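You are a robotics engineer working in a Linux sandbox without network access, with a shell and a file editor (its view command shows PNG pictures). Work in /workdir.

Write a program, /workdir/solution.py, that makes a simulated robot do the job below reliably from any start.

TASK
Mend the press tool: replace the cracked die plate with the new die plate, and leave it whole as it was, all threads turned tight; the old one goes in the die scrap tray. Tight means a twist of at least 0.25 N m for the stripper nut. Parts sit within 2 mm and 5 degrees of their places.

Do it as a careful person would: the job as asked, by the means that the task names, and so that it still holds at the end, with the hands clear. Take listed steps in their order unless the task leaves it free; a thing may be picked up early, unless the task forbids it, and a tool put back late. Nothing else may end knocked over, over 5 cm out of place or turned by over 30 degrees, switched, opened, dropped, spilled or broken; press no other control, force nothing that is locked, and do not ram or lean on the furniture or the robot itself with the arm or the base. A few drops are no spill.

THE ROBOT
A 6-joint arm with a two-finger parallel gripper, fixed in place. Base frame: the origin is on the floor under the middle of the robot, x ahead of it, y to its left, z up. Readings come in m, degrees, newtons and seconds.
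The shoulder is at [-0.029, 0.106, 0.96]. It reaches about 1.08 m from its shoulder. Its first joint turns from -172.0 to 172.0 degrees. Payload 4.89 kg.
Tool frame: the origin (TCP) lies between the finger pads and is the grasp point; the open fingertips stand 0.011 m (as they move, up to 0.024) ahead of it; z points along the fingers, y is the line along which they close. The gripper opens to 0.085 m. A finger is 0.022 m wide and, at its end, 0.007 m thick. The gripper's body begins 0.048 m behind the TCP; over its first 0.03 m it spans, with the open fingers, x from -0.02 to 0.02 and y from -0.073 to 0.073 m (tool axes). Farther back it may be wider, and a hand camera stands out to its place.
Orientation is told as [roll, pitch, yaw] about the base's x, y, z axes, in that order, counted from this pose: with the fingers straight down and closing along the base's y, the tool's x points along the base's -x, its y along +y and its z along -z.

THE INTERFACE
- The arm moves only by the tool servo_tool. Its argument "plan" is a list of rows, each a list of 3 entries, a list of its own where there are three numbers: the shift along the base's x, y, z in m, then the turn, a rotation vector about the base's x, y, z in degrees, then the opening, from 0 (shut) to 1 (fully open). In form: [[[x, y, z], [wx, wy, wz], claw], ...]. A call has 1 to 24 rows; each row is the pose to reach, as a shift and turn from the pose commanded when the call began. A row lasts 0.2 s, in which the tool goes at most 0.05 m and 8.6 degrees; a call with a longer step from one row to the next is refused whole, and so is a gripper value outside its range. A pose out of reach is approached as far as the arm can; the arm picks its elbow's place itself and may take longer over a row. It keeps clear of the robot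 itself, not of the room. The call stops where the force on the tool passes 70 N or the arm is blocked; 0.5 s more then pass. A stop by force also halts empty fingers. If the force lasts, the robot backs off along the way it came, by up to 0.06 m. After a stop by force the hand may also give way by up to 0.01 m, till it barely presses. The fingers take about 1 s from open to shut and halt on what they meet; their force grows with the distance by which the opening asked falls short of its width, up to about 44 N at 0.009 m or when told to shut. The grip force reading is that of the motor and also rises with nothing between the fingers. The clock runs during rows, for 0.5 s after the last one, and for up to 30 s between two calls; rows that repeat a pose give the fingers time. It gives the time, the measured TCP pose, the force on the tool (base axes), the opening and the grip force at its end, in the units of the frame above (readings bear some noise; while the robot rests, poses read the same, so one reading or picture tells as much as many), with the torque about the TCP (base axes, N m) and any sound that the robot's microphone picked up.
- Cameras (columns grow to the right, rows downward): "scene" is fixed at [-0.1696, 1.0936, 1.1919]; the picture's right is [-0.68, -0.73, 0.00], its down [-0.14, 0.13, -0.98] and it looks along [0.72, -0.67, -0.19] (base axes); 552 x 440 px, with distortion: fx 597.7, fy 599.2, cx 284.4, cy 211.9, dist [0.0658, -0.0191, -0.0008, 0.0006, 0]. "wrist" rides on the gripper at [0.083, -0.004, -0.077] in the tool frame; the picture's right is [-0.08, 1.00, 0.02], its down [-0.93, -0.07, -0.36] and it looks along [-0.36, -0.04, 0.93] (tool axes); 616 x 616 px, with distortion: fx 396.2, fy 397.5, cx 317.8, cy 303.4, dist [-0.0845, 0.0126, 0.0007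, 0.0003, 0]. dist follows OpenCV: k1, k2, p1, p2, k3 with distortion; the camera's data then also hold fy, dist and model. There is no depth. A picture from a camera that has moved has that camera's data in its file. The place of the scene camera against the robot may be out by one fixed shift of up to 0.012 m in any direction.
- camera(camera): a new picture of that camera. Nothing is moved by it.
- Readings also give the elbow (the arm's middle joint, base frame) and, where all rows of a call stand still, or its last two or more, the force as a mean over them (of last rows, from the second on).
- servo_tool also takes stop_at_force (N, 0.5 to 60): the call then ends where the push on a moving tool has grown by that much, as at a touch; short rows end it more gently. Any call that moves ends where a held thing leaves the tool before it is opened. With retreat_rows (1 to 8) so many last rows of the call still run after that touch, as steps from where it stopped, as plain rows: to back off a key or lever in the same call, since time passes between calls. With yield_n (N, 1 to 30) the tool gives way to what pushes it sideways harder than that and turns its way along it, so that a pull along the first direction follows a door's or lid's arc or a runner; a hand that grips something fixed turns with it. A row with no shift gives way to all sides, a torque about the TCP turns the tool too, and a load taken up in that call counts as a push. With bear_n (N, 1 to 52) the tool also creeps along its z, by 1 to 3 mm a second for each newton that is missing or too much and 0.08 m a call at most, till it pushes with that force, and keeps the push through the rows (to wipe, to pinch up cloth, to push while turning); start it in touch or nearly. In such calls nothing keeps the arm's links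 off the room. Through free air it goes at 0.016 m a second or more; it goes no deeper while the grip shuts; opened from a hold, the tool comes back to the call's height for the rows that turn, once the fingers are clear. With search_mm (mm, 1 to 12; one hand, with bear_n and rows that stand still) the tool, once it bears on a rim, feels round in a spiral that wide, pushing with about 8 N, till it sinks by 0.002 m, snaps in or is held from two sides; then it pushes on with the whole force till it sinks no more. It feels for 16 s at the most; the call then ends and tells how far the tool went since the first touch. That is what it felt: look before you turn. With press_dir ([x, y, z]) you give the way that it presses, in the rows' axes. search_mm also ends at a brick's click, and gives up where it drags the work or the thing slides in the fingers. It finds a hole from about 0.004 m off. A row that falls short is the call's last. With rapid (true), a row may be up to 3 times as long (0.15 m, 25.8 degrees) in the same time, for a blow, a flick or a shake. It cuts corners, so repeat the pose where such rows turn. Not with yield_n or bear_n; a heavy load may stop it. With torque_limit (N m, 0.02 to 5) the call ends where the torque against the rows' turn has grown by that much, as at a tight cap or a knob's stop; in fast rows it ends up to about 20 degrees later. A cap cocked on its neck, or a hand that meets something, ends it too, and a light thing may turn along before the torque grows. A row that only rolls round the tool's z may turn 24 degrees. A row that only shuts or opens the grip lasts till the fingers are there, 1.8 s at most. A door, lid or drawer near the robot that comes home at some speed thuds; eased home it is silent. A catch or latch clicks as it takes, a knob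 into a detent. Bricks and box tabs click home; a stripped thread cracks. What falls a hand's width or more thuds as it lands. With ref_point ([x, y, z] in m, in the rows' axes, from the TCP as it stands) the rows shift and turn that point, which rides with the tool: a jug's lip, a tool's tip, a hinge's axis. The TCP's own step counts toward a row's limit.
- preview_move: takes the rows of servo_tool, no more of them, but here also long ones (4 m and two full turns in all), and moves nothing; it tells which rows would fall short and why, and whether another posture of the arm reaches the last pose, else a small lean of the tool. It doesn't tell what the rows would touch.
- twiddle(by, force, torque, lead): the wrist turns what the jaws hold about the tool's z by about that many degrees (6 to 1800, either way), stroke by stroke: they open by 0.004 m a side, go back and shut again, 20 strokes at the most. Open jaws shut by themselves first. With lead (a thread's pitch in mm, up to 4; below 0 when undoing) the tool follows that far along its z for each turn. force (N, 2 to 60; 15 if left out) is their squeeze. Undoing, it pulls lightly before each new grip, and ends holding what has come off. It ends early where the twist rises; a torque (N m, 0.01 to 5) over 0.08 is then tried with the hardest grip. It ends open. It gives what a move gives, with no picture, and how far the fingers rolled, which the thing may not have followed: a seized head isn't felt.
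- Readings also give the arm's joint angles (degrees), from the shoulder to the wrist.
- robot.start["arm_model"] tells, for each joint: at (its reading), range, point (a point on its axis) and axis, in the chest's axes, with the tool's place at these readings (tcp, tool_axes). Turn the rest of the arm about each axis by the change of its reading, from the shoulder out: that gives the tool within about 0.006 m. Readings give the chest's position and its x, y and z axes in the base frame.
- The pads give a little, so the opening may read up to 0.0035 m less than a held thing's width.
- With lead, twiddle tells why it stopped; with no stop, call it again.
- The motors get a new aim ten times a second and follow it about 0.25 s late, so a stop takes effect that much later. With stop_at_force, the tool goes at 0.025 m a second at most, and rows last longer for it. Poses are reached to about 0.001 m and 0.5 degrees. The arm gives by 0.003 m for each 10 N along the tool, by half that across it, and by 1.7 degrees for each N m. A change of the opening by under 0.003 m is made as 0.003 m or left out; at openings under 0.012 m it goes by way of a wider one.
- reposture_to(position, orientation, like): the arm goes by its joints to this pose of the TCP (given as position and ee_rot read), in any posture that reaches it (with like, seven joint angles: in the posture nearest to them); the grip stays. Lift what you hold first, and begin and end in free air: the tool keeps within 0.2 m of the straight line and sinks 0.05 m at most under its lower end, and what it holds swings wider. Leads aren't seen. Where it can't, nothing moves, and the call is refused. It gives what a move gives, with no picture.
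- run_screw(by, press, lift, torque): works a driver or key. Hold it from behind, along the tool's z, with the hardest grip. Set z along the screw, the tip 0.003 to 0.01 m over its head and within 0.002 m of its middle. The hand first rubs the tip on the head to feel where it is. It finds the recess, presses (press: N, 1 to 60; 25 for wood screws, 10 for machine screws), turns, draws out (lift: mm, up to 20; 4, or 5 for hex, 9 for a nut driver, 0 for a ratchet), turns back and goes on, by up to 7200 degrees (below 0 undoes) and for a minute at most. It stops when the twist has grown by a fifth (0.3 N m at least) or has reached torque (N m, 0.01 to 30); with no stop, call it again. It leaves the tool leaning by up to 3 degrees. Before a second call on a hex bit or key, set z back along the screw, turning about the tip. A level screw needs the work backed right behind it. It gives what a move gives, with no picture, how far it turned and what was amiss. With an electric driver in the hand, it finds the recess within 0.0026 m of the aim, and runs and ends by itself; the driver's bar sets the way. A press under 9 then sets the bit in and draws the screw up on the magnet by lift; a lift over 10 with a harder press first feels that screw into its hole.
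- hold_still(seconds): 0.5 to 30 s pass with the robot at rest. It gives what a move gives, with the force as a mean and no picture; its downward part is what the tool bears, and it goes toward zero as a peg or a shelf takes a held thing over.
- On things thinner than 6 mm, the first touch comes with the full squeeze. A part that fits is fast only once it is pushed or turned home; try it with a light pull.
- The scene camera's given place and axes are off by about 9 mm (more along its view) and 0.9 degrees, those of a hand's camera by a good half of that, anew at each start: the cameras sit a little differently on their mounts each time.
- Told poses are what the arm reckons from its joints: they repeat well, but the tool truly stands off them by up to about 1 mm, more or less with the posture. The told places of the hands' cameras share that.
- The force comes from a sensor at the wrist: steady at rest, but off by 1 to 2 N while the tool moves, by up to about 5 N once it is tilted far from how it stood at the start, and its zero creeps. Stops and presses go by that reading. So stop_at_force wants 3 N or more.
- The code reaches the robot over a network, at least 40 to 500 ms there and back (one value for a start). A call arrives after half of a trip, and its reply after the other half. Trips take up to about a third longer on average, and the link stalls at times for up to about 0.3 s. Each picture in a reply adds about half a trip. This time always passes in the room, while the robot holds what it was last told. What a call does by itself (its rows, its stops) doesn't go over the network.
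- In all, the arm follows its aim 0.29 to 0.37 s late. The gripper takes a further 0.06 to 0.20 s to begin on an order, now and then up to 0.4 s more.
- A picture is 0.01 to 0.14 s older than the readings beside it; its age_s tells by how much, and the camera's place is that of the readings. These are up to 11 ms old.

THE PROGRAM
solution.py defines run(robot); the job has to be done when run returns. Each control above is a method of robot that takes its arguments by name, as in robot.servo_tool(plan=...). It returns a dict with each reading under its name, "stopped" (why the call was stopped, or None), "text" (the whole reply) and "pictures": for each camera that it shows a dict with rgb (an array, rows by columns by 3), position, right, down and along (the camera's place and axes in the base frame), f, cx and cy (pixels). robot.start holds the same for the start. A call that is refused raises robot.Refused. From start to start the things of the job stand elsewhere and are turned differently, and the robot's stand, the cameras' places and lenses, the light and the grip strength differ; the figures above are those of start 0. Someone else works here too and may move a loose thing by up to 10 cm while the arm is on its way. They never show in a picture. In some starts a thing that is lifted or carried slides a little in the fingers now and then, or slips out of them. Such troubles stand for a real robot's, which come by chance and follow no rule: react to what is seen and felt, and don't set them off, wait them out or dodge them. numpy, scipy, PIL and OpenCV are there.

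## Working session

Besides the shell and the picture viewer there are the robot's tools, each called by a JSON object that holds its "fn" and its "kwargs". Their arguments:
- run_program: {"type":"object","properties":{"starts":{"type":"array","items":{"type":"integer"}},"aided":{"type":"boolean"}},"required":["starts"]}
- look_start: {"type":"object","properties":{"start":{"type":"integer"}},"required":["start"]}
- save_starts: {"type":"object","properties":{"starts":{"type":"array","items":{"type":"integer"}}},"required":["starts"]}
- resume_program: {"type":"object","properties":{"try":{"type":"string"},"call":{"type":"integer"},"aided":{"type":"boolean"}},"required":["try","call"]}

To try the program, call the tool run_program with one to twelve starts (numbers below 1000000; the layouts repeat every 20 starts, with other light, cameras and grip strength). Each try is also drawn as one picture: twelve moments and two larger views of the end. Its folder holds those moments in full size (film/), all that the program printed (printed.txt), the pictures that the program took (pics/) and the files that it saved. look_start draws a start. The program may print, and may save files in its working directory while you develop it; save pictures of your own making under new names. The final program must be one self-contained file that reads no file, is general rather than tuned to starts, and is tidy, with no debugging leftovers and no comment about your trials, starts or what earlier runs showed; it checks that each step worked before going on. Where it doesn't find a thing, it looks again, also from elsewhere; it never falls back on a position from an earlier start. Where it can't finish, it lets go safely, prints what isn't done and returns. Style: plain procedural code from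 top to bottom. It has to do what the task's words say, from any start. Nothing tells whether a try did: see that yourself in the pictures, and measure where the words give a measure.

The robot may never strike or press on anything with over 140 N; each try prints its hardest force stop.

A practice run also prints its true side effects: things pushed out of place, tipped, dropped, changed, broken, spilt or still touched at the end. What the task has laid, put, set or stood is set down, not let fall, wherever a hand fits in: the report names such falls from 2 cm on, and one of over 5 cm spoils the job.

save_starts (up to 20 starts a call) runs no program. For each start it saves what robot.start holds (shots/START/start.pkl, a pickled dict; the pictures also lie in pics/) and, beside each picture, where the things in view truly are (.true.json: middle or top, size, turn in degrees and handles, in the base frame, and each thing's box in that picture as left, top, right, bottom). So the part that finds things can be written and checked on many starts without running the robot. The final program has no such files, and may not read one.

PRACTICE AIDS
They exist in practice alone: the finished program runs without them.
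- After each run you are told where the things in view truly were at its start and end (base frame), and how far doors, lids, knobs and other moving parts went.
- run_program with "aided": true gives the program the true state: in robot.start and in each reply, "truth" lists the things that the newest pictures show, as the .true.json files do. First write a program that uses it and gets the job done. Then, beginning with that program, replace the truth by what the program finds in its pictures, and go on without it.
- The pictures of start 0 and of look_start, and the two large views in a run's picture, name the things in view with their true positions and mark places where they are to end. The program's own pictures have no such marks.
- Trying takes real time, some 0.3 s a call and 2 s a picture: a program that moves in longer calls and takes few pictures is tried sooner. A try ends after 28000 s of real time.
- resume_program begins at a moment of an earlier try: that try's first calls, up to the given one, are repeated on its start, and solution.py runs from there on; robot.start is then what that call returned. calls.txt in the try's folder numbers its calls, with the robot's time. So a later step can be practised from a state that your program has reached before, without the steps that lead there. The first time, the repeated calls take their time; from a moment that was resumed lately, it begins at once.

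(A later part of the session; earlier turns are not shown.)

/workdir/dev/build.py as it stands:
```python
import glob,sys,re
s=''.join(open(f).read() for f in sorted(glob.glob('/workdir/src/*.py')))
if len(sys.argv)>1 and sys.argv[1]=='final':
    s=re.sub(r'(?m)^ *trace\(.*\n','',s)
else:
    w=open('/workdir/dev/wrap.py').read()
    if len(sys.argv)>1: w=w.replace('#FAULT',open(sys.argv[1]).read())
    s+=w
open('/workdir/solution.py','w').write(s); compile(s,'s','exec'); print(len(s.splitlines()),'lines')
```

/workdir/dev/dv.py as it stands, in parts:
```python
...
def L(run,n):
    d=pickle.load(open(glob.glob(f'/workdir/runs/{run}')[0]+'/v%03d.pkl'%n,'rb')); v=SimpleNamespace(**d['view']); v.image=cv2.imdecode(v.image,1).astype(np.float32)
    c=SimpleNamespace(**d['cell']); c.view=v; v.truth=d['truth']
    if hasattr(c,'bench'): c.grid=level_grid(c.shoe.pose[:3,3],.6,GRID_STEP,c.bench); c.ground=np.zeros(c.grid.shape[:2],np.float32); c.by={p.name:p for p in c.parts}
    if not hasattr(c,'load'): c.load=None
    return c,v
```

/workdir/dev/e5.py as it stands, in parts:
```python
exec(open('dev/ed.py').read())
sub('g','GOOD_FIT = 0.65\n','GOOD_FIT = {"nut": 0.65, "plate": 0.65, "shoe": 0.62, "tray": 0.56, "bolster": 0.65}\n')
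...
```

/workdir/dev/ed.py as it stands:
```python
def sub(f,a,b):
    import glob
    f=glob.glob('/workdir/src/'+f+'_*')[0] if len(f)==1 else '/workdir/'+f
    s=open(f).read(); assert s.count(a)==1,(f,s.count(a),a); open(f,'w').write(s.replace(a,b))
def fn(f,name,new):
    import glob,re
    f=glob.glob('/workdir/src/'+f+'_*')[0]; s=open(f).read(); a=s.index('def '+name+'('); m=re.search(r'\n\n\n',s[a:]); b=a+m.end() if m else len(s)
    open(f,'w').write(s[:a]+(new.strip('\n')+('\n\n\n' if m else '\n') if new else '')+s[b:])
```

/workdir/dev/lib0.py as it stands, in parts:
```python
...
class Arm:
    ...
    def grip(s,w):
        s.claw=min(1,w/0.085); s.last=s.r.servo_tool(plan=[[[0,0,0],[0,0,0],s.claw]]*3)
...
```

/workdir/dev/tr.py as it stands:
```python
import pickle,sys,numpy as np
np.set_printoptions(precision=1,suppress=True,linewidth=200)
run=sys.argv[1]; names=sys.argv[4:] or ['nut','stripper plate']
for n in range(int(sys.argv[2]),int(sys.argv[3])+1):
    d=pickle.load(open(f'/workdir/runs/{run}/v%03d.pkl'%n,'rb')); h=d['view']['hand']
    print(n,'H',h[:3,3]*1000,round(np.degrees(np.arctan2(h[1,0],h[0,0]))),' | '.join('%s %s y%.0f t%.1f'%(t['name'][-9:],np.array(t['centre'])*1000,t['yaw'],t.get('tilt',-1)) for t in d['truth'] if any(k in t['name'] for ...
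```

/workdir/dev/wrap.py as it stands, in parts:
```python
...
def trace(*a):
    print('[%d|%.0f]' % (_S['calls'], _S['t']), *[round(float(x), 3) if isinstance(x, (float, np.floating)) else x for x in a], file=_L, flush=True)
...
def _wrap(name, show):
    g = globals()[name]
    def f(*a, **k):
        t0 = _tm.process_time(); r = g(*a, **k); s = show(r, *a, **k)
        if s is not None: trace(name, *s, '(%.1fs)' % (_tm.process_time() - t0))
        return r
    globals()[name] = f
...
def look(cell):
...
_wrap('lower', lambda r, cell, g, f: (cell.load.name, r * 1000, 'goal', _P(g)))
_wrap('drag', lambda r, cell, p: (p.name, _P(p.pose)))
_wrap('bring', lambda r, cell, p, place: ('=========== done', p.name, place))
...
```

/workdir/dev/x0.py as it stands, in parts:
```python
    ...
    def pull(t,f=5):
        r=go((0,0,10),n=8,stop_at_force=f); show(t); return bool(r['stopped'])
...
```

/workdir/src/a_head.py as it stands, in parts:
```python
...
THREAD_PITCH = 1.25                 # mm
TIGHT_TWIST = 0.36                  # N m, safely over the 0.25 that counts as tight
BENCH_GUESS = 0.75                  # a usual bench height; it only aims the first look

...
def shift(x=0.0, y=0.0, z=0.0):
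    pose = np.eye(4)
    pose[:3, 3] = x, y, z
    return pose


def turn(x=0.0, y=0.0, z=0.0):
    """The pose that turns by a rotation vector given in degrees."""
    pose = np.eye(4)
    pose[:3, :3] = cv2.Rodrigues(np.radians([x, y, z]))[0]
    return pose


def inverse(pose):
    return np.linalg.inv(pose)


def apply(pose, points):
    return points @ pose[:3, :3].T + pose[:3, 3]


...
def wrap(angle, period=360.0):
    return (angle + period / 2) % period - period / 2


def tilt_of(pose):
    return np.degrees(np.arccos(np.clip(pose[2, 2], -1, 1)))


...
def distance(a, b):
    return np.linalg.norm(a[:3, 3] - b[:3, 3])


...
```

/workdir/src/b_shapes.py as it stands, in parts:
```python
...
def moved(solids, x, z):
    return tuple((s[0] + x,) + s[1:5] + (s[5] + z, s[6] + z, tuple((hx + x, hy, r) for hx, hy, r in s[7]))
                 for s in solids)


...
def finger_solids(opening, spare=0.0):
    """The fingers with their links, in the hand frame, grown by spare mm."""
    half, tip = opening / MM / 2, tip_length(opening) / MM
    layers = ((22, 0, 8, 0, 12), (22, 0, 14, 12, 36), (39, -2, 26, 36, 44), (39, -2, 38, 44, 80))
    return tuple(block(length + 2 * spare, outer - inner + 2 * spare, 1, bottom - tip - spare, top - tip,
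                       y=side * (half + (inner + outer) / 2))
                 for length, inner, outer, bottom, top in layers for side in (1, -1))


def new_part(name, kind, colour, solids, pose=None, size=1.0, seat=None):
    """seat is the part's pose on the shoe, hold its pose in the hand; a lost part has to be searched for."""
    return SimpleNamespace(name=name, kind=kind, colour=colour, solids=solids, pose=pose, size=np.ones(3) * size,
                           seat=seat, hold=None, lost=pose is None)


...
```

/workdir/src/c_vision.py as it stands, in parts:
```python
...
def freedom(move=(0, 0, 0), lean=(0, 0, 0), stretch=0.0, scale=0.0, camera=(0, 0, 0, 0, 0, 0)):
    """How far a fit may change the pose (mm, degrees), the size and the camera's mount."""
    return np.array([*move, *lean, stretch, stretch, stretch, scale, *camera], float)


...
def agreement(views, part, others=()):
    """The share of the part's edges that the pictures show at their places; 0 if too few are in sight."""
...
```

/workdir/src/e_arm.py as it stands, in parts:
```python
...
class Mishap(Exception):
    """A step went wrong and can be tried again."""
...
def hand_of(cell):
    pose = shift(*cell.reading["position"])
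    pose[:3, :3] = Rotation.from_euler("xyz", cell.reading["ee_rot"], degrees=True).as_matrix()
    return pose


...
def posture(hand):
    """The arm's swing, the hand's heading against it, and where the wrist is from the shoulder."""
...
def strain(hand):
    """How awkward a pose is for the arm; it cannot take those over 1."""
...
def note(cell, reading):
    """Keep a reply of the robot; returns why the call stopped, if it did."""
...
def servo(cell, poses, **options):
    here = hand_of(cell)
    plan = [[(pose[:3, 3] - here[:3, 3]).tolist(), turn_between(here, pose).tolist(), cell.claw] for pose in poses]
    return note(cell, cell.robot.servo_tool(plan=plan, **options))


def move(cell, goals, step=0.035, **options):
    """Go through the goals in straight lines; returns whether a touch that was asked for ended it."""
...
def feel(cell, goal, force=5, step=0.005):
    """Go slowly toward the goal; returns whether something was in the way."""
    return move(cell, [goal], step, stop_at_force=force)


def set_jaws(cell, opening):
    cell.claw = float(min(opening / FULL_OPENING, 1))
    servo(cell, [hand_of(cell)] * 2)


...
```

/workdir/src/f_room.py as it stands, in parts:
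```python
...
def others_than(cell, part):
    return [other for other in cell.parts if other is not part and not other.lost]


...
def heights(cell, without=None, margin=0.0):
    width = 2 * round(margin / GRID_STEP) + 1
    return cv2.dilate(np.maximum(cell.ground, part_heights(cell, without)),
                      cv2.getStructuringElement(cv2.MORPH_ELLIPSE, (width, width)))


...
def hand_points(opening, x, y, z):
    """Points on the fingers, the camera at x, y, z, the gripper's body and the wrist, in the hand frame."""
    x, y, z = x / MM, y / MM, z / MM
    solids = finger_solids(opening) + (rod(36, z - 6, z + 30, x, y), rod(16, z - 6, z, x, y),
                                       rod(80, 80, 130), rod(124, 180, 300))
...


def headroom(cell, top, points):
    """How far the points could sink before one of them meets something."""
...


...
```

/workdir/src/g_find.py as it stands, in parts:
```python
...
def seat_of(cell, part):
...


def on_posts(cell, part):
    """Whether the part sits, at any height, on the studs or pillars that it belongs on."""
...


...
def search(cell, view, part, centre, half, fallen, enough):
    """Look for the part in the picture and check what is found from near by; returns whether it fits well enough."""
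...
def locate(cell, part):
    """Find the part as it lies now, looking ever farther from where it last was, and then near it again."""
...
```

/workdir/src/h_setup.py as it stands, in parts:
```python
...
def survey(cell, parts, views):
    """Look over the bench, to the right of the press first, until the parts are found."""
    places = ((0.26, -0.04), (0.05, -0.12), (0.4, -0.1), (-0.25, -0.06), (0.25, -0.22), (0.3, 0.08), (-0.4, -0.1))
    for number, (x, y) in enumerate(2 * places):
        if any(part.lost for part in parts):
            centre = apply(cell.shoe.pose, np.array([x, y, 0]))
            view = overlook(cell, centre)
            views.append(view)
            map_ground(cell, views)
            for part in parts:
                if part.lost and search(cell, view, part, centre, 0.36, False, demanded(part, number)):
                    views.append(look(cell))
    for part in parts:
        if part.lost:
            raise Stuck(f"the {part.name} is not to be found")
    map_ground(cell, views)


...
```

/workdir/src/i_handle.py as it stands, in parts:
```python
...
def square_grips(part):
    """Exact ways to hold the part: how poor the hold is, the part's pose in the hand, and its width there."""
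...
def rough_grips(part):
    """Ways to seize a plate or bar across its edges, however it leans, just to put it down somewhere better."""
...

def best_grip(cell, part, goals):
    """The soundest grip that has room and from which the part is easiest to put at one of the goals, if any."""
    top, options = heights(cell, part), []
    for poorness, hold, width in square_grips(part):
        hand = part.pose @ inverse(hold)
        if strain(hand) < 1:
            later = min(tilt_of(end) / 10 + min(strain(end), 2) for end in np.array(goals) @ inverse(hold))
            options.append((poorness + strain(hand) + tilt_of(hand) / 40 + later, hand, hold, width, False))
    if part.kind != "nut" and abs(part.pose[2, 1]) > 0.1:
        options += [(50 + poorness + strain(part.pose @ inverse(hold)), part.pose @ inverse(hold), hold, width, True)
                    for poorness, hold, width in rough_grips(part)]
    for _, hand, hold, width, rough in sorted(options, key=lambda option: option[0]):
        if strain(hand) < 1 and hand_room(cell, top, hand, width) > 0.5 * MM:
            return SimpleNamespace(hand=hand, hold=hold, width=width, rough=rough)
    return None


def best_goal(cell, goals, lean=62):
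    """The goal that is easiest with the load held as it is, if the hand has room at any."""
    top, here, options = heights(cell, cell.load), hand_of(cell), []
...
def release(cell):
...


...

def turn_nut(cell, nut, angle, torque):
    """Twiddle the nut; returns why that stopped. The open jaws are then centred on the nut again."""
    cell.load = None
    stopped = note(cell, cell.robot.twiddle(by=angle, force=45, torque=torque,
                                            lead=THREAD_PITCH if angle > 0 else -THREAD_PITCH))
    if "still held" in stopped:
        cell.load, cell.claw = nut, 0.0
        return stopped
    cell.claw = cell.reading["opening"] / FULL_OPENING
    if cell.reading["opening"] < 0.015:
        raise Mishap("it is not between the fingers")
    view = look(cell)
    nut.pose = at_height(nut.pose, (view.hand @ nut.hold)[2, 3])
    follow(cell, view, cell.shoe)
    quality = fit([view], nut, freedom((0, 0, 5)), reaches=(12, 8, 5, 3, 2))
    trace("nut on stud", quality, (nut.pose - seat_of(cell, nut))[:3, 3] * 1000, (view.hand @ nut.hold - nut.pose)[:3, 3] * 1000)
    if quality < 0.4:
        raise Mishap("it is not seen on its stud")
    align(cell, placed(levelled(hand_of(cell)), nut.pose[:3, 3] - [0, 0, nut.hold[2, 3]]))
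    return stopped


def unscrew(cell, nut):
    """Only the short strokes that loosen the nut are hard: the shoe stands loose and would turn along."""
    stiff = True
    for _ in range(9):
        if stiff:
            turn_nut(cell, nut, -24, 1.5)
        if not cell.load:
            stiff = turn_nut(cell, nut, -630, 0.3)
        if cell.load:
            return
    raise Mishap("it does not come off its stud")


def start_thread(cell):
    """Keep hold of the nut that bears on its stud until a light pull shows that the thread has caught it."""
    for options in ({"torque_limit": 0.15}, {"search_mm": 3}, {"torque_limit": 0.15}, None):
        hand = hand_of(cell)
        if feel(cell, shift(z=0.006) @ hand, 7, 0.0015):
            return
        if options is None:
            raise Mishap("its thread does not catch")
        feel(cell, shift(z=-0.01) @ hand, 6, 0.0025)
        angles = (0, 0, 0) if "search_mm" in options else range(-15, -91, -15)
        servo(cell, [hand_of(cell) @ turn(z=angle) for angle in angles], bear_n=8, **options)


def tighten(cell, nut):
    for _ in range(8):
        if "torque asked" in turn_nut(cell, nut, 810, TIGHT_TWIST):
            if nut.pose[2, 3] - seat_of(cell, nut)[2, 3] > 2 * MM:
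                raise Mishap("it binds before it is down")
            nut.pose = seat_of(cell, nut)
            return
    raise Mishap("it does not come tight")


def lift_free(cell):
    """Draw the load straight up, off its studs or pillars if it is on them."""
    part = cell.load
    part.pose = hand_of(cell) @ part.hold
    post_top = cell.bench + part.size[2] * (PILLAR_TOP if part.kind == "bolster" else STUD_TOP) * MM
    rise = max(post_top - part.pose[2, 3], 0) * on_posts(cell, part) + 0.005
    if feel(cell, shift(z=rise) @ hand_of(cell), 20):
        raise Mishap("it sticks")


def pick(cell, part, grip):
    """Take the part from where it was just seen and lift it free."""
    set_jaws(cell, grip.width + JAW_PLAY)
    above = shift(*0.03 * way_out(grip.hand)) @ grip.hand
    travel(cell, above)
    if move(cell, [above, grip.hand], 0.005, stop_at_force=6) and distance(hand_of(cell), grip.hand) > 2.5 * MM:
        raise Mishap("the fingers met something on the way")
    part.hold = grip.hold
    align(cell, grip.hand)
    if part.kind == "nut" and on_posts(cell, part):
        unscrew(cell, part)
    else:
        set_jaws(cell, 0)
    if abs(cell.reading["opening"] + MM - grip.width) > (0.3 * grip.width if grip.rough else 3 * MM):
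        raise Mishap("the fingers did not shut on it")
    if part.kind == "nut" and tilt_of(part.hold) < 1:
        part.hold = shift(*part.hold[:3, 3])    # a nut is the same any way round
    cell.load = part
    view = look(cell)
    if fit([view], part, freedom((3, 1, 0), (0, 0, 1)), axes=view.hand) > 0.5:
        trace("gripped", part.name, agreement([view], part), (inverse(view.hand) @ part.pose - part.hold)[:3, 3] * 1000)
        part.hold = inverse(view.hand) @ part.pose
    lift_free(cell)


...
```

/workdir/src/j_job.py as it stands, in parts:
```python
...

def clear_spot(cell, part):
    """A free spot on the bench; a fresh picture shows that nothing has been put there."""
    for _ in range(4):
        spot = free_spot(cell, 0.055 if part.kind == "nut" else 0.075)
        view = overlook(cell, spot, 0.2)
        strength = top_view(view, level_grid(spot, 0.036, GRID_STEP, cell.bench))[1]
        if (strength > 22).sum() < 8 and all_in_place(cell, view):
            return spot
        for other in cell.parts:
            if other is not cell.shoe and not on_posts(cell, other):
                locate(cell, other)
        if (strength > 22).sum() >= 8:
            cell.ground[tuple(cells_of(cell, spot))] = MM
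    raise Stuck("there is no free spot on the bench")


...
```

```bash
cd /workdir; grep -n "MISHAP\|best_grip\| pick \|search.*True [01]" runs/012_start3/log.txt | cut -c1-170 | tail -24
```

```text
85:[134|539] search v30 die shoe (False, 0.62) True 0.789 [846.52  79.97 748.9 ] y-150.2 t0.0 (0.5s)
88:[136|545] search v31 right nut (True, 0.8300000000000001) True 0.935 [818.54  63.78 804.14] y-112.4 t1.0 (4.7s)
92:[140|556] best_grip right nut [818.41  63.45 834.77] y67.6 t1.0 hold [ -0.    -0.   -30.63] y-180.0 t0.0 0.026 False (0.3s)
148:[214|989] MISHAP right nut it does not come off its stud
151:[220|999] search v49 die shoe (False, 0.62) True 0.828 [788.11  75.05 748.9 ] y158.2 t0.0 (0.6s)
156:[226|1018] search v52 right nut (True, 0.805) True 0.88 [756.27  87.16 814.61] y-147.7 t0.0 (5.0s)
159:[230|1028] best_grip right nut [757.51  87.11 845.24] y32.3 t0.0 hold [ -0.    -0.   -30.63] y-180.0 t0.0 0.026 False (0.3s)
207:[291|1221] MISHAP right nut it is not seen on its stud
211:[299|1235] search v69 die shoe (False, 0.62) True 0.831 [726.93 102.47 748.9 ] y150.2 t0.0 (0.6s)
217:[307|1259] search v73 right nut (True, 0.805) True 0.943 [697.64 118.41 814.61] y-157.2 t0.0 (5.0s)
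220:[311|1269] best_grip right nut [698.52 118.92 845.24] y22.9 t0.0 hold [ -0.    -0.   -30.63] y-180.0 t0.0 0.026 False (0.3s)
233:[329|1315] MISHAP right nut it is not seen on its stud
236:[335|1329] search v80 die shoe (False, 0.62) True 0.847 [728.71 129.26 748.9 ] y-164.0 t0.0 (0.4s)
239:[337|1334] search v81 right nut (True, 0.8300000000000001) True 0.912 [698.2  120.14 812.5 ] y-164.5 t0.8 (4.1s)
242:[341|1344] best_grip right nut [698.11 120.2  843.12] y15.4 t0.8 hold [ -0.    -0.   -30.63] y-180.0 t0.0 0.026 False (0.3s)
272:[380|1472] MISHAP right nut it is not seen on its stud
275:[386|1482] search v93 die shoe (False, 0.62) True 0.745 [665.94 127.82 748.9 ] y170.5 t0.0 (0.6s)
281:[394|1506] search v97 right nut (True, 0.805) True 0.924 [634.74 133.51 812.02] y-136.4 t0.5 (5.0s)
284:[398|1516] best_grip right nut [634.46 133.28 842.65] y43.6 t0.5 hold [ -0.    -0.   -30.63] y-180.0 t0.0 0.026 False (0.3s)
309:[431|1619] MISHAP right nut it is not seen on its stud
312:[437|1630] search v107 die shoe (False, 0.62) True 0.802 [651.34 159.9  748.9 ] y-116.2 t0.0 (0.6s)
315:[439|1636] search v108 right nut (True, 0.8300000000000001) True 0.907 [636.41 130.23 814.61] y23.5 t0.0 (4.6s)
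318:[443|1647] best_grip right nut [637.15 130.69 845.24] y23.5 t0.0 hold [  0.     0.   -30.63] y0.0 t0.0 0.026 False (0.3s)
323:[451|1665] MISHAP right nut it is not seen on its stud
```

```bash
cd /workdir && cat > dev/e6.py <<'E'
exec(open('dev/ed.py').read())
sub('a','''TIGHT_TWIST = 0.36                  # N m, safely over the 0.25 that counts as tight
''','''TIGHT_TWIST = 0.25                  # N m
RUNNING_TWIST = 0.15                # N m, more than a free nut ever takes
''')
sub('b','(39, -2, 38, 44, 80))','(39, -2, 38, 44, 95))')
sub('b','''    """seat is the part's pose on the shoe, hold its pose in the hand; a lost part has to be searched for."""
''','''    """seat is the part's pose on the shoe and hold its pose in the hand.

    A lost part has to be searched for; blocked lists the grips on it that the hand could not get to.
    """
''')
sub('b','lost=pose is None)','lost=pose is None, blocked=[])')
fn('i','best_grip','''
def best_grip(cell, part, goals):
    """The soundest grip that has room and from which the part is easiest to put at one of the goals, if any."""
    top, widened, options = heights(cell, part), heights(cell, part, 0.006), []
    grips = [(False, *grip) for grip in square_grips(part)]
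    if part.kind != "nut" and abs(part.pose[2, 1]) > 0.1:
        grips += [(True, *grip) for grip in rough_grips(part)]
    for rough, poorness, hold, width in grips:
        hand = part.pose @ inverse(hold)
        if strain(hand) < 1 and hand_room(cell, top, hand, width) > 0.5 * MM:
            cramped = hand_room(cell, widened, hand, width, (JAW_PLAY,)) < 0.5 * MM
            tried = sum(distance(hand, earlier) < 0.008 for earlier in part.blocked)
            ends = np.array(goals) @ inverse(hold)
            later = 50 if rough else min(tilt_of(end) / 10 + min(strain(end), 2) for end in ends)
            cost = poorness + strain(hand) + tilt_of(hand) / 40 + 3 * cramped + 6 * tried + later
            if tried < 2:
                options.append(SimpleNamespace(cost=cost, hand=hand, hold=hold, width=width, rough=rough))
    return min(options, key=lambda option: option.cost, default=None)
''')
fn('f','hand_room','''
def hand_room(cell, top, hand, width, plays=(0, JAW_PLAY)):
    """The hand's headroom with the jaws shut on that width and open round it."""
    return min(headroom(cell, top, apply(hand, hand_points(width + play, *cell.mount[:3, 3]))) for play in plays)
''')
fn('i','turn_nut','''
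def turn_nut(cell, nut, angle, torque):
    """Twiddle the nut and see how high it then stands; returns why the twiddling stopped, if it did."""
    cell.load = None
    lead = THREAD_PITCH if angle > 0 else -THREAD_PITCH
    stopped = note(cell, cell.robot.twiddle(by=angle, force=30, torque=torque, lead=lead))
    if "still held" in stopped:
        cell.load, cell.claw = nut, 0.0
        return stopped
    cell.claw = cell.reading["opening"] / FULL_OPENING
    if cell.reading["opening"] < 0.015:
        raise Mishap("it is not between the fingers")
    view, seen = look(cell), copy(nut)
    nut.pose = seen.pose = view.hand @ nut.hold
    if fit([view], seen, freedom((0.1, 1.5, 4)), (), (12, 8, 5, 3, 2), view.hand) > 0.5:
        trace("nut on stud", view.n, agreement([view], seen), (seen.pose - seat_of(cell, nut))[:3, 3] * 1000, (nut.pose - seen.pose)[:3, 3] * 1000)
        nut.pose = seen.pose
    return stopped


def is_down(cell, nut):
    return nut.pose[2, 3] - seat_of(cell, nut)[2, 3] < 3.5 * MM


def held_fast(cell):
    """Whether the nut withstands a light pull. At the very end of its thread it does so only for a moment."""
    if not feel(cell, shift(z=0.012) @ hand_of(cell), 4, 0.0012):
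        return False
    before = hand_of(cell)
    servo(cell, [shift(z=0.0025) @ before] * 6)
    if hand_of(cell)[2, 3] - before[2, 3] > 0.0013:
        return False
    servo(cell, [shift(z=-0.0025) @ hand_of(cell)])
    return True
''')
fn('i','unscrew','''
def unscrew(cell, nut):
    """Only the short stroke that loosens the nut is hard: the shoe stands loose and would turn along."""
    for _ in range(8):
        if turn_nut(cell, nut, -1800, RUNNING_TWIST) and not cell.load:
            if is_down(cell, nut):
                turn_nut(cell, nut, -20, 1.5)
            else:
                set_jaws(cell, 0)
                cell.load = nut
                if held_fast(cell):
                    release(cell)
        if cell.load:
            return
    raise Mishap("it does not come off its stud")
''')
fn('i','start_thread','''
def start_thread(cell):
    """Turn the nut that bears on its stud, without letting go, until a pull shows that the thread has caught it."""
    start = hand_of(cell)
    for again in (False, True, True):
        if again:
            move(cell, [shift(z=0.008) @ start])
            feel(cell, shift(z=-0.006) @ start, 6, 0.0025)
            servo(cell, [hand_of(cell)] * 3, bear_n=8, search_mm=3)
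        servo(cell, [hand_of(cell) @ turn(z=-angle) for angle in range(15, 121, 15)],
              bear_n=8, torque_limit=RUNNING_TWIST)
        if held_fast(cell):
            return
    raise Mishap("its thread does not catch")
''')
fn('i','tighten','''
def tighten(cell, nut):
    """Run the nut down, then turn it on by a few degrees at a time while the wrist measures the twist."""
    if not any(turn_nut(cell, nut, 1800, RUNNING_TWIST) and is_down(cell, nut) for _ in range(7)):
        raise Mishap("it does not run down its stud")
    move(cell, [hand_of(cell) @ turn(z=np.clip(-posture(hand_of(cell))[1], 0, 50))])
    zero, twists = cell.reading["moment"][2], [0]
    set_jaws(cell, 0)
    while twists[-1] < TIGHT_TWIST + 0.08 and len(twists) < 20 and sum(np.greater(twists, TIGHT_TWIST)) < 5:
        servo(cell, [hand_of(cell) @ turn(z=-2)])
        twists.append(cell.reading["moment"][2] - zero)
    trace("twists", np.array(twists))
    release(cell)
    if max(twists) < TIGHT_TWIST + 0.02:
        raise Mishap("it does not come tight")
    nut.pose = seat_of(cell, nut)
''')
fn('i','lift_free','''
def lift_free(cell):
    """Draw the load straight up, off its studs or pillars if it is on them."""
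    part = cell.load
    part.pose = hand_of(cell) @ part.hold
    post_top = cell.bench + part.size[2] * (PILLAR_TOP if part.kind == "bolster" else STUD_TOP) * MM
    goal = shift(z=max(post_top - part.pose[2, 3], 0) * on_posts(cell, part) + 0.006) @ hand_of(cell)
    if feel(cell, goal, 20) or hand_of(cell)[2, 3] < goal[2, 3] - 0.004:
        raise Mishap("it sticks")
''')
sub('i','''        raise Mishap("the fingers met something on the way")''','''        part.blocked.append(grip.hand)
        raise Mishap("the fingers met something on the way")''')
sub('j','''    if part.lost:
        locate(cell, part)
''','''    if part.lost:
        locate(cell, part)
        check_loose_parts(cell, part.pose, 0.2, part)
''')
sub('j','''        for other in cell.parts:
            if other is not cell.shoe and not on_posts(cell, other):
                locate(cell, other)
''','''        check_loose_parts(cell, shift(*spot), 0.3)
''')
sub('j','''def clear_spot(''','''def check_loose_parts(cell, centre, radius, without=None):
    """See again what lies round a place where things may have been struck or moved."""
    for part in others_than(cell, without):
        if gap(part.pose, centre) < radius and not on_posts(cell, part):
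            with suppress(Stuck):    # it may only be covered for now
                locate(cell, part)


def clear_spot(''')
sub('dev/wrap.py',"_wrap('drag'","_wrap('held_fast', lambda r, cell: (r, cell.reading['contact_force']))\n_wrap('drag'")
E
python dev/e6.py && python dev/build.py && python dev/lint.py | grep -v "^unused [a-z_]* " ; cat > dev/t20.py <<'E'
exec(open('dev/dv.py').read())
import re
R={}
for run in ['0','4','6','7','8','9','10','12','16','18']:
    run='012_start'+run; ls=open(f'runs/{run}/log.txt').read().splitlines()
    for i,l in enumerate(ls):
        if 'nut on stud' in l and i%2:
            n=int(re.search(r' v(\d+) ',ls[i-1]).group(1)); c,v=L(run,n)
            nut=min([p for p in c.parts if p.kind=='nut' and p.hold is not None],key=lambda p:gap(p.pose,v.hand))
            t=min([t for t in v.truth if 'nut' in t['name']],key=lambda t:np.linalg.norm(t['centre']-v.hand[:3,3])); z=(np.mean(t['foot_top_z'])*2+t['centre'][2])/3-.009*nut.size[0]
            for fx in (0,.1,1):
                nut.pose=v.hand@nut.hold; h=nut.pose[2,3]
                q=fit([v],nut,freedom((fx,1.5,4)),(),(12,8,5,3,2),v.hand); R.setdefault(fx,[]).append([q,(nut.pose[2,3]-z)*1000,(h-z)*1000])
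for k,a in R.items(): print(k,len(a),np.percentile(a,[0,5,50,95,100],axis=0).T)
E
python dev/t20.py
```

```text
1602 lines
long 1198 return sum(met) + 5 * crowding[tuple(cells_of(cell, points +
long 1331 quality = fit([view], part, freedom((0, 0, 5), (0, 3 * (part
0 86 [[ 0.71  0.76  0.84  0.91  0.92]
 [-2.18 -1.9  -0.62  1.4   1.78]
 [-2.5  -2.08 -0.21  1.85  2.83]]
0.1 86 [[ 0.71  0.76  0.85  0.91  0.92]
 [-2.17 -1.89 -0.62  1.39  1.79]
 [-2.5  -2.08 -0.21  1.85  2.83]]
1 86 [[ 0.72  0.78  0.85  0.9   0.92]
 [-2.1  -1.71 -0.65  0.65  2.04]
 [-2.5  -2.08 -0.21  1.85  2.83]]
```

```bash
cd /workdir && python - <<'E'
exec(open('dev/ed.py').read())
sub('i','freedom((0.1, 1.5, 4))','freedom((1, 1.5, 4))')
E
python dev/build.py
```

```text
1602 lines
```

{"fn": "run_program", "kwargs": {"starts": [3,4,17,0,6,9,41,42,45,51,53,55], "aided": true}}

```text
start 3: the program ran to its end; ended at 1625 s after 414 calls; force stops 0; side effects: none; picture: runs/017_start3/film.png
truly, at the start (base frame, m): new die plate middle [0.677, -0.014, 0.756], turned 81.0 degrees; strip guide plate middle [0.879, 0.129, 0.791], turned -93.0 degrees; stripper plate middle [0.879, 0.129, 0.8], turned -93.0 degrees; stop collar middle [0.882, 0.211, 0.8], turned -93.0 degrees; stop collar middle [0.875, 0.046, 0.8], turned -93.0 degrees; punch bolster middle [0.879, 0.129, 0.841], turned -93.0 degrees; stripper nut middle [0.88, 0.161, 0.815], turned -93.0 degrees; stripper nut middle [0.877, 0.096, 0.815], turned -93.0 degrees; cracked die plate middle [0.879, 0.129, 0.779], turned -93.0 degrees; die scrap tray top [0.696, -0.18, 0.752], turned -174.0 degrees; die scrap tray middle [0.696, -0.18, 0.765], turned -174.0 degrees
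truly, at the end (base frame, m): new die plate middle [0.877, 0.129, 0.779], turned 88.0 degrees; strip guide plate middle [0.877, 0.129, 0.791], turned -92.0 degrees; stripper plate middle [0.877, 0.13, 0.8], turned -92.0 degrees; stop collar middle [0.88, 0.212, 0.8], turned -92.0 degrees; stop collar middle [0.874, 0.047, 0.8], turned -92.0 degrees; punch bolster middle [0.877, 0.129, 0.841], turned -92.0 degrees; stripper nut middle [0.879, 0.162, 0.815], turned 22.0 degrees; stripper nut middle [0.876, 0.097, 0.815], turned -97.0 degrees; cracked die plate middle [0.695, -0.182, 0.76], turned 6.0 degrees; die scrap tray top [0.696, -0.18, 0.752], turned -174.0 degrees; die scrap tray middle [0.696, -0.18, 0.765], turned -174.0 degrees; die shoe middle [0.877, 0.13, 0.8], turned -92.0 degrees
The press tool is mended and the cracked die plate is in the scrap tray.

start 4: the program ran to its end; ended at 1553 s after 393 calls; force stops 0; side effects: none; picture: runs/017_start4/film.png
truly, at the start (base frame, m): new die plate middle [0.584, -0.229, 0.744], turned 62.0 degrees; strip guide plate middle [0.77, 0.1, 0.775], turned -85.0 degrees; stripper plate middle [0.77, 0.1, 0.783], turned -85.0 degrees; stop collar middle [0.763, 0.173, 0.783], turned -85.0 degrees; stop collar middle [0.777, 0.027, 0.783], turned -85.0 degrees; punch bolster middle [0.77, 0.1, 0.819], turned -85.0 degrees; stripper nut middle [0.767, 0.129, 0.796], turned -85.0 degrees; stripper nut middle [0.773, 0.071, 0.796], turned -85.0 degrees; cracked die plate middle [0.77, 0.1, 0.764], turned -85.0 degrees; die scrap tray top [0.723, -0.149, 0.741], turned -83.0 degrees
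truly, at the end (base frame, m): new die plate middle [0.77, 0.1, 0.764], turned 96.0 degrees; strip guide plate middle [0.77, 0.1, 0.775], turned -85.0 degrees; stripper plate middle [0.77, 0.1, 0.783], turned -84.0 degrees; stop collar middle [0.763, 0.173, 0.783], turned -85.0 degrees; stop collar middle [0.777, 0.027, 0.783], turned -71.0 degrees; punch bolster middle [0.77, 0.1, 0.819], turned -85.0 degrees; stripper nut middle [0.767, 0.129, 0.796], turned -54.0 degrees; stripper nut middle [0.772, 0.071, 0.796], turned -52.0 degrees; cracked die plate middle [0.722, -0.15, 0.748], turned -83.0 degrees; die scrap tray top [0.723, -0.149, 0.741], turned -83.0 degrees; die scrap tray middle [0.723, -0.149, 0.754], turned -83.0 degrees; die shoe middle [0.77, 0.1, 0.783], turned -85.0 degrees; leaflet middle [1.094, 0.013, 0.862], turned -95.0 degrees
The press tool is mended and the cracked die plate is in the scrap tray.

start 17: the program ran to its end; ended at 1563 s after 406 calls; force stops 0; side effects: none; picture: runs/017_start17/film.png
truly, at the start (base frame, m): new die plate middle [0.671, 0.046, 0.748], turned 178.0 degrees; strip guide plate middle [0.779, 0.444, 0.779], turned -98.0 degrees; stripper plate middle [0.779, 0.444, 0.787], turned -98.0 degrees; stop collar middle [0.79, 0.515, 0.787], turned -98.0 degrees; stop collar middle [0.769, 0.373, 0.787], turned -98.0 degrees; punch bolster middle [0.779, 0.444, 0.822], turned -98.0 degrees; stripper nut middle [0.784, 0.473, 0.8], turned -98.0 degrees; stripper nut middle [0.775, 0.416, 0.8], turned -98.0 degrees; cracked die plate middle [0.779, 0.444, 0.769], turned -98.0 degrees; die scrap tray top [0.626, 0.357, 0.746], turned 90.0 degrees
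truly, at the end (base frame, m): new die plate middle [0.779, 0.444, 0.769], turned -98.0 degrees; strip guide plate middle [0.778, 0.444, 0.779], turned -97.0 degrees; stripper plate middle [0.778, 0.444, 0.787], turned -98.0 degrees; stop collar middle [0.788, 0.515, 0.787], turned -98.0 degrees; stop collar middle [0.769, 0.372, 0.787], turned -98.0 degrees; punch bolster middle [0.779, 0.444, 0.822], turned -98.0 degrees; stripper nut middle [0.782, 0.472, 0.8], turned 130.0 degrees; stripper nut middle [0.775, 0.415, 0.8], turned 121.0 degrees; cracked die plate middle [0.627, 0.357, 0.752], turned -90.0 degrees; die scrap tray top [0.627, 0.357, 0.746], turned 90.0 degrees; die scrap tray middle [0.627, 0.357, 0.759], turned 90.0 degrees; die shoe middle [0.778, 0.444, 0.787], turned -98.0 degrees
The guide plate: the fingers did not shut on it.
The press tool is mended and the cracked die plate is in the scrap tray.

start 0: the program ran to its end; ended at 1506 s after 404 calls; force stops 0; side effects: none; picture: runs/017_start0/film.png
truly, at the start (base frame, m): new die plate middle [0.66, 0.2, 0.749], turned -97.0 degrees; strip guide plate middle [0.754, 0.397, 0.78], turned -103.0 degrees; stripper plate middle [0.754, 0.397, 0.789], turned -103.0 degrees; stop collar middle [0.771, 0.47, 0.789], turned -103.0 degrees; stop collar middle [0.737, 0.325, 0.789], turned -103.0 degrees; punch bolster middle [0.754, 0.397, 0.825], turned -103.0 degrees; stripper nut middle [0.761, 0.426, 0.802], turned -103.0 degrees; stripper nut middle [0.748, 0.369, 0.802], turned -103.0 degrees; cracked die plate middle [0.754, 0.397, 0.77], turned -103.0 degrees
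truly, at the end (base frame, m): new die plate middle [0.754, 0.398, 0.77], turned -103.0 degrees; strip guide plate middle [0.754, 0.397, 0.78], turned -103.0 degrees; stripper plate middle [0.754, 0.398, 0.789], turned -103.0 degrees; stop collar middle [0.771, 0.47, 0.789], turned -103.0 degrees; stop collar middle [0.737, 0.325, 0.789], turned -103.0 degrees; punch bolster middle [0.754, 0.398, 0.825], turned -103.0 degrees; stripper nut middle [0.761, 0.426, 0.802], turned -55.0 degrees; stripper nut middle [0.747, 0.369, 0.802], turned 132.0 degrees; cracked die plate middle [0.807, 0.095, 0.753], turned -101.0 degrees; die scrap tray top [0.806, 0.095, 0.746], turned -101.0 degrees; die scrap tray middle [0.806, 0.095, 0.759], turned -101.0 degrees; die shoe middle [0.754, 0.398, 0.789], turned -103.0 degrees; leaflet middle [1.012, 0.383, 0.877], turned -86.0 degrees
The press tool is mended and the cracked die plate is in the scrap tray.

start 6: the program ran to its end; ended at 1481 s after 437 calls; force stops 0; side effects: none; picture: runs/017_start6/film.png
truly, at the start (base frame, m): new die plate middle [0.545, 0.368, 0.753], turned 98.0 degrees; strip guide plate middle [0.646, 0.43, 0.788], turned -75.0 degrees; stripper plate middle [0.646, 0.43, 0.797], turned -75.0 degrees; stop collar middle [0.625, 0.511, 0.797], turned -75.0 degrees; stop collar middle [0.667, 0.35, 0.797], turned -75.0 degrees; punch bolster middle [0.646, 0.43, 0.838], turned -75.0 degrees; stripper nut middle [0.638, 0.462, 0.812], turned -75.0 degrees; stripper nut middle [0.655, 0.398, 0.812], turned -75.0 degrees; cracked die plate middle [0.646, 0.43, 0.776], turned -75.0 degrees; die scrap tray top [0.677, 0.137, 0.749], turned 108.0 degrees
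truly, at the end (base frame, m): new die plate middle [0.646, 0.431, 0.776], turned 104.0 degrees; strip guide plate middle [0.646, 0.431, 0.788], turned -75.0 degrees; stripper plate middle [0.646, 0.431, 0.797], turned -75.0 degrees; stop collar middle [0.625, 0.511, 0.797], turned -75.0 degrees; stop collar middle [0.667, 0.35, 0.797], turned -76.0 degrees; punch bolster middle [0.646, 0.431, 0.838], turned -75.0 degrees; stripper nut middle [0.638, 0.463, 0.812], turned 147.0 degrees; stripper nut middle [0.654, 0.399, 0.812], turned 123.0 degrees; cracked die plate middle [0.677, 0.138, 0.757], turned -72.0 degrees; die scrap tray top [0.677, 0.137, 0.749], turned 108.0 degrees; die scrap tray middle [0.677, 0.137, 0.763], turned 108.0 degrees; die shoe middle [0.646, 0.431, 0.797], turned -75.0 degrees; leaflet middle [0.97, 0.455, 0.869], turned -88.0 degrees
The left nut: it slipped out of the fingers.
The guide plate: the fingers did not shut on it.
The press tool is mended and the cracked die plate is in the scrap tray.

start 9: the program ran to its end; ended at 1548 s after 384 calls; force stops 0; side effects: none; picture: runs/017_start9/film.png
truly, at the start (base frame, m): new die plate middle [0.448, 0.388, 0.741], turned 137.0 degrees; strip guide plate middle [0.54, 0.57, 0.774], turned -70.0 degrees; stripper plate middle [0.54, 0.57, 0.784], turned -70.0 degrees; stop collar middle [0.513, 0.645, 0.784], turned -70.0 degrees; stop collar middle [0.567, 0.495, 0.784], turned -70.0 degrees; punch bolster middle [0.54, 0.57, 0.823], turned -70.0 degrees; stripper nut middle [0.529, 0.6, 0.798], turned -70.0 degrees; stripper nut middle [0.551, 0.54, 0.798], turned -70.0 degrees; cracked die plate middle [0.54, 0.57, 0.763], turned -70.0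 degrees; die scrap tray top [0.637, 0.317, 0.737], turned -62.0 degrees
truly, at the end (base frame, m): new die plate middle [0.54, 0.57, 0.763], turned 110.0 degrees; strip guide plate middle [0.54, 0.57, 0.774], turned -70.0 degrees; stripper plate middle [0.54, 0.57, 0.784], turned -70.0 degrees; stop collar middle [0.513, 0.645, 0.784], turned -70.0 degrees; stop collar middle [0.567, 0.495, 0.784], turned -70.0 degrees; punch bolster middle [0.54, 0.57, 0.823], turned -70.0 degrees; stripper nut middle [0.529, 0.6, 0.798], turned 64.0 degrees; stripper nut middle [0.551, 0.54, 0.798], turned -32.0 degrees; cracked die plate middle [0.638, 0.317, 0.745], turned -62.0 degrees; die scrap tray top [0.637, 0.317, 0.737], turned -62.0 degrees; die scrap tray middle [0.637, 0.317, 0.751], turned -62.0 degrees; die shoe middle [0.54, 0.57, 0.784], turned -70.0 degrees; leaflet middle [0.719, 0.678, 0.864], turned -83.0 degrees
The press tool is mended and the cracked die plate is in the scrap tray.

start 41: the program ran to its end; ended at 1540 s after 374 calls; force stops 0; side effects: none; picture: runs/017_start41/film.png
truly, at the start (base frame, m): new die plate middle [0.584, 0.145, 0.746], turned -143.0 degrees; strip guide plate middle [0.694, 0.372, 0.779], turned -92.0 degrees; stripper plate middle [0.694, 0.372, 0.787], turned -92.0 degrees; stop collar middle [0.697, 0.449, 0.788], turned -92.0 degrees; stop collar middle [0.692, 0.295, 0.788], turned -92.0 degrees; punch bolster middle [0.694, 0.372, 0.825], turned -92.0 degrees; stripper nut middle [0.695, 0.403, 0.801], turned -92.0 degrees; stripper nut middle [0.693, 0.342, 0.801], turned -92.0 degrees; cracked die plate middle [0.694, 0.372, 0.768], turned -92.0 degrees
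truly, at the end (base frame, m): new die plate middle [0.693, 0.374, 0.768], turned -92.0 degrees; strip guide plate middle [0.693, 0.374, 0.779], turned -92.0 degrees; stripper plate middle [0.693, 0.374, 0.787], turned -92.0 degrees; stop collar middle [0.695, 0.45, 0.788], turned -92.0 degrees; stop collar middle [0.69, 0.297, 0.788], turned -92.0 degrees; punch bolster middle [0.693, 0.374, 0.825], turned -92.0 degrees; stripper nut middle [0.694, 0.404, 0.801], turned -14.0 degrees; stripper nut middle [0.692, 0.343, 0.801], turned 78.0 degrees; cracked die plate middle [0.808, 0.07, 0.75], turned -80.0 degrees; die scrap tray top [0.808, 0.07, 0.744], turned -80.0 degrees; die scrap tray middle [0.808, 0.07, 0.758], turned -80.0 degrees; die shoe middle [0.693, 0.374, 0.788], turned -92.0 degrees; leaflet middle [0.957, 0.44, 0.883], turned -96.0 degrees
The press tool is mended and the cracked die plate is in the scrap tray.

start 42: the program ran to its end; ended at 1616 s after 532 calls; force stops 0; side effects: none; picture: runs/017_start42/film.png
truly, at the start (base frame, m): new die plate middle [0.67, 0.283, 0.746], turned 89.0 degrees; strip guide plate middle [0.802, 0.381, 0.781], turned -97.0 degrees; stripper plate middle [0.802, 0.381, 0.791], turned -97.0 degrees; stop collar middle [0.812, 0.464, 0.791], turned -97.0 degrees; stop collar middle [0.792, 0.298, 0.791], turned -97.0 degrees; punch bolster middle [0.802, 0.381, 0.832], turned -97.0 degrees; stripper nut middle [0.806, 0.414, 0.806], turned -97.0 degrees; stripper nut middle [0.798, 0.348, 0.806], turned -97.0 degrees; cracked die plate middle [0.802, 0.381, 0.769], turned -97.0 degrees; die scrap tray top [0.88, 0.106, 0.742], turned -59.0 degrees
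truly, at the end (base frame, m): new die plate middle [0.802, 0.381, 0.769], turned 83.0 degrees; strip guide plate middle [0.802, 0.381, 0.781], turned -97.0 degrees; stripper plate middle [0.802, 0.381, 0.791], turned -97.0 degrees; stop collar middle [0.812, 0.464, 0.791], turned -97.0 degrees; stop collar middle [0.792, 0.298, 0.791], turned -97.0 degrees; punch bolster middle [0.88, 0.107, 0.783], turned -149.0 degrees; stripper nut middle [0.793, -0.128, 0.748], turned -171.0 degrees; stripper nut middle [0.704, 0.483, 0.748], turned 154.0 degrees; cracked die plate middle [0.724, 0.025, 0.746], turned -97.0 degrees; die scrap tray middle [0.88, 0.106, 0.755], turned -59.0 degrees
The left nut: the fingers did not shut on it.
The left nut: it slipped out of the fingers.
Stopped: the left nut went wrong too often. Not done: left nut to press; right nut to press; punch bolster to press; cracked die plate to tray.

start 45: the program ran to its end; ended at 1679 s after 421 calls; force stops 0; side effects: none; picture: runs/017_start45/film.png
truly, at the start (base frame, m): new die plate middle [0.626, -0.204, 0.745], turned -142.0 degrees; strip guide plate middle [0.718, -0.315, 0.776], turned -164.0 degrees; stripper plate middle [0.718, -0.315, 0.784], turned -164.0 degrees; stop collar middle [0.788, -0.296, 0.784], turned -164.0 degrees; stop collar middle [0.649, -0.335, 0.784], turned -164.0 degrees; punch bolster middle [0.718, -0.315, 0.82], turned -164.0 degrees; stripper nut middle [0.746, -0.307, 0.797], turned -164.0 degrees; stripper nut middle [0.691, -0.323, 0.797], turned -164.0 degrees; cracked die plate middle [0.718, -0.315, 0.766], turned -164.0 degrees; die scrap tray top [0.515, -0.482, 0.743], turned -37.0 degrees; die shoe middle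 [0.718, -0.315, 0.784], turned -164.0 degrees; die scrap tray middle [0.515, -0.482, 0.755], turned -37.0 degrees
truly, at the end (base frame, m): new die plate middle [0.719, -0.315, 0.766], turned -164.0 degrees; strip guide plate middle [0.719, -0.315, 0.776], turned -164.0 degrees; stripper plate middle [0.719, -0.315, 0.784], turned -164.0 degrees; stop collar middle [0.788, -0.296, 0.784], turned -170.0 degrees; stop collar middle [0.65, -0.334, 0.784], turned -167.0 degrees; punch bolster middle [0.719, -0.315, 0.82], turned -164.0 degrees; stripper nut middle [0.746, -0.307, 0.797], turned 11.0 degrees; stripper nut middle [0.691, -0.323, 0.797], turned 9.0 degrees; cracked die plate middle [0.515, -0.482, 0.749], turned 144.0 degrees; die scrap tray top [0.515, -0.481, 0.743], turned -36.0 degrees; die scrap tray middle [0.515, -0.481, 0.755], turned -36.0 degrees; die shoe middle [0.719, -0.315, 0.784], turned -164.0 degrees
The guide plate: the fingers did not shut on it.
The press tool is mended and the cracked die plate is in the scrap tray.

start 51: the program ran to its end; ended at 1397 s after 379 calls; force stops 0; side effects: none; picture: runs/017_start51/film.png
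truly, at the start (base frame, m): new die plate middle [0.523, 0.167, 0.745], turned 155.0 degrees; strip guide plate middle [0.575, 0.557, 0.779], turned -82.0 degrees; stripper plate middle [0.575, 0.557, 0.788], turned -82.0 degrees; stop collar middle [0.564, 0.636, 0.788], turned -82.0 degrees; stop collar middle [0.586, 0.479, 0.788], turned -82.0 degrees; punch bolster middle [0.575, 0.557, 0.826], turned -82.0 degrees; stripper nut middle [0.571, 0.589, 0.802], turned -82.0 degrees; stripper nut middle [0.58, 0.526, 0.802], turned -82.0 degrees; cracked die plate middle [0.575, 0.557, 0.768], turned -82.0 degrees; die scrap tray top [0.699, 0.338, 0.742], turned -66.0 degrees; die shoe middle [0.575, 0.557, 0.788], turned -82.0 degrees
truly, at the end (base frame, m): new die plate middle [0.575, 0.558, 0.768], turned 98.0 degrees; strip guide plate middle [0.576, 0.558, 0.779], turned -82.0 degrees; stripper plate middle [0.575, 0.558, 0.788], turned -83.0 degrees; stop collar middle [0.564, 0.636, 0.788], turned -82.0 degrees; stop collar middle [0.586, 0.479, 0.788], turned -82.0 degrees; punch bolster middle [0.576, 0.558, 0.826], turned -82.0 degrees; stripper nut middle [0.571, 0.589, 0.802], turned 133.0 degrees; stripper nut middle [0.58, 0.527, 0.802], turned 135.0 degrees; cracked die plate middle [0.7, 0.338, 0.749], turned -66.0 degrees; die scrap tray top [0.699, 0.338, 0.742], turned -66.0 degrees; die scrap tray middle [0.699, 0.338, 0.756], turned -66.0 degrees; die shoe middle [0.575, 0.558, 0.788], turned -82.0 degrees; leaflet middle [0.921, 0.58, 0.863], turned -84.0 degrees
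The press tool is mended and the cracked die plate is in the scrap tray.

start 53: the program ran to its end; ended at 1606 s after 411 calls; force stops 0; side effects: none; picture: runs/017_start53/film.png
truly, at the start (base frame, m): new die plate middle [0.632, 0.087, 0.753], turned 172.0 degrees; strip guide plate middle [0.746, 0.375, 0.785], turned -104.0 degrees; stripper plate middle [0.746, 0.375, 0.794], turned -104.0 degrees; stop collar middle [0.764, 0.449, 0.794], turned -104.0 degrees; stop collar middle [0.727, 0.3, 0.794], turned -104.0 degrees; punch bolster middle [0.746, 0.375, 0.832], turned -104.0 degrees; stripper nut middle [0.753, 0.404, 0.808], turned -104.0 degrees; stripper nut middle [0.739, 0.345, 0.808], turned -104.0 degrees; cracked die plate middle [0.746, 0.375, 0.775], turned -104.0 degrees; die scrap tray top [0.778, 0.056, 0.75], turned -91.0 degrees; die scrap tray middle [0.778, 0.056, 0.763], turned -91.0 degrees
truly, at the end (base frame, m): new die plate middle [0.745, 0.375, 0.775], turned -104.0 degrees; strip guide plate middle [0.745, 0.375, 0.785], turned -104.0 degrees; stripper plate middle [0.745, 0.375, 0.794], turned -104.0 degrees; stop collar middle [0.763, 0.449, 0.794], turned -104.0 degrees; stop collar middle [0.727, 0.301, 0.794], turned -104.0 degrees; punch bolster middle [0.745, 0.375, 0.832], turned -104.0 degrees; stripper nut middle [0.752, 0.405, 0.808], turned 90.0 degrees; stripper nut middle [0.738, 0.345, 0.808], turned 43.0 degrees; cracked die plate middle [0.78, 0.055, 0.757], turned -91.0 degrees; die scrap tray top [0.78, 0.055, 0.75], turned -91.0 degrees; die scrap tray middle [0.78, 0.055, 0.763], turned -91.0 degrees; die shoe middle [0.745, 0.375, 0.794], turned -104.0 degrees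; leaflet middle [1.027, 0.329, 0.878], turned -90.0 degrees
The right nut: it slipped out of the fingers.
The press tool is mended and the cracked die plate is in the scrap tray.

start 55: the program ran to its end; ended at 2119 s after 440 calls; force stops 0; side effects: none; picture: runs/017_start55/film.png
truly, at the start (base frame, m): new die plate middle [0.683, 0.281, 0.738], turned -40.0 degrees; strip guide plate middle [0.804, 0.446, 0.773], turned -78.0 degrees; stripper plate middle [0.804, 0.446, 0.782], turned -78.0 degrees; stop collar middle [0.787, 0.527, 0.782], turned -78.0 degrees; stop collar middle [0.821, 0.365, 0.782], turned -78.0 degrees; punch bolster middle [0.804, 0.446, 0.823], turned -78.0 degrees; stripper nut middle [0.797, 0.478, 0.797], turned -78.0 degrees; stripper nut middle [0.811, 0.414, 0.797], turned -78.0 degrees; cracked die plate middle [0.804, 0.446, 0.761], turned -78.0 degrees; die scrap tray top [0.845, 0.149, 0.734], turned -84.0 degrees
truly, at the end (base frame, m): new die plate middle [0.804, 0.446, 0.761], turned -78.0 degrees; strip guide plate middle [0.804, 0.446, 0.773], turned -78.0 degrees; stripper plate middle [0.804, 0.446, 0.782], turned -78.0 degrees; stop collar middle [0.787, 0.527, 0.782], turned -78.0 degrees; stop collar middle [0.821, 0.365, 0.782], turned -78.0 degrees; punch bolster middle [0.804, 0.446, 0.823], turned -78.0 degrees; stripper nut middle [0.797, 0.478, 0.797], turned 89.0 degrees; stripper nut middle [0.811, 0.414, 0.797], turned 16.0 degrees; cracked die plate middle [0.846, 0.15, 0.741], turned -84.0 degrees; die scrap tray top [0.845, 0.149, 0.734], turned -84.0 degrees; die scrap tray middle [0.845, 0.149, 0.747], turned -84.0 degrees; die shoe middle [0.804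, 0.446, 0.782], turned -78.0 degrees; leaflet middle [1.061, 0.486, 0.87], turned -86.0 degrees
The right nut: it is not between the fingers.
The press tool is mended and the cracked die plate is in the scrap tray.
```

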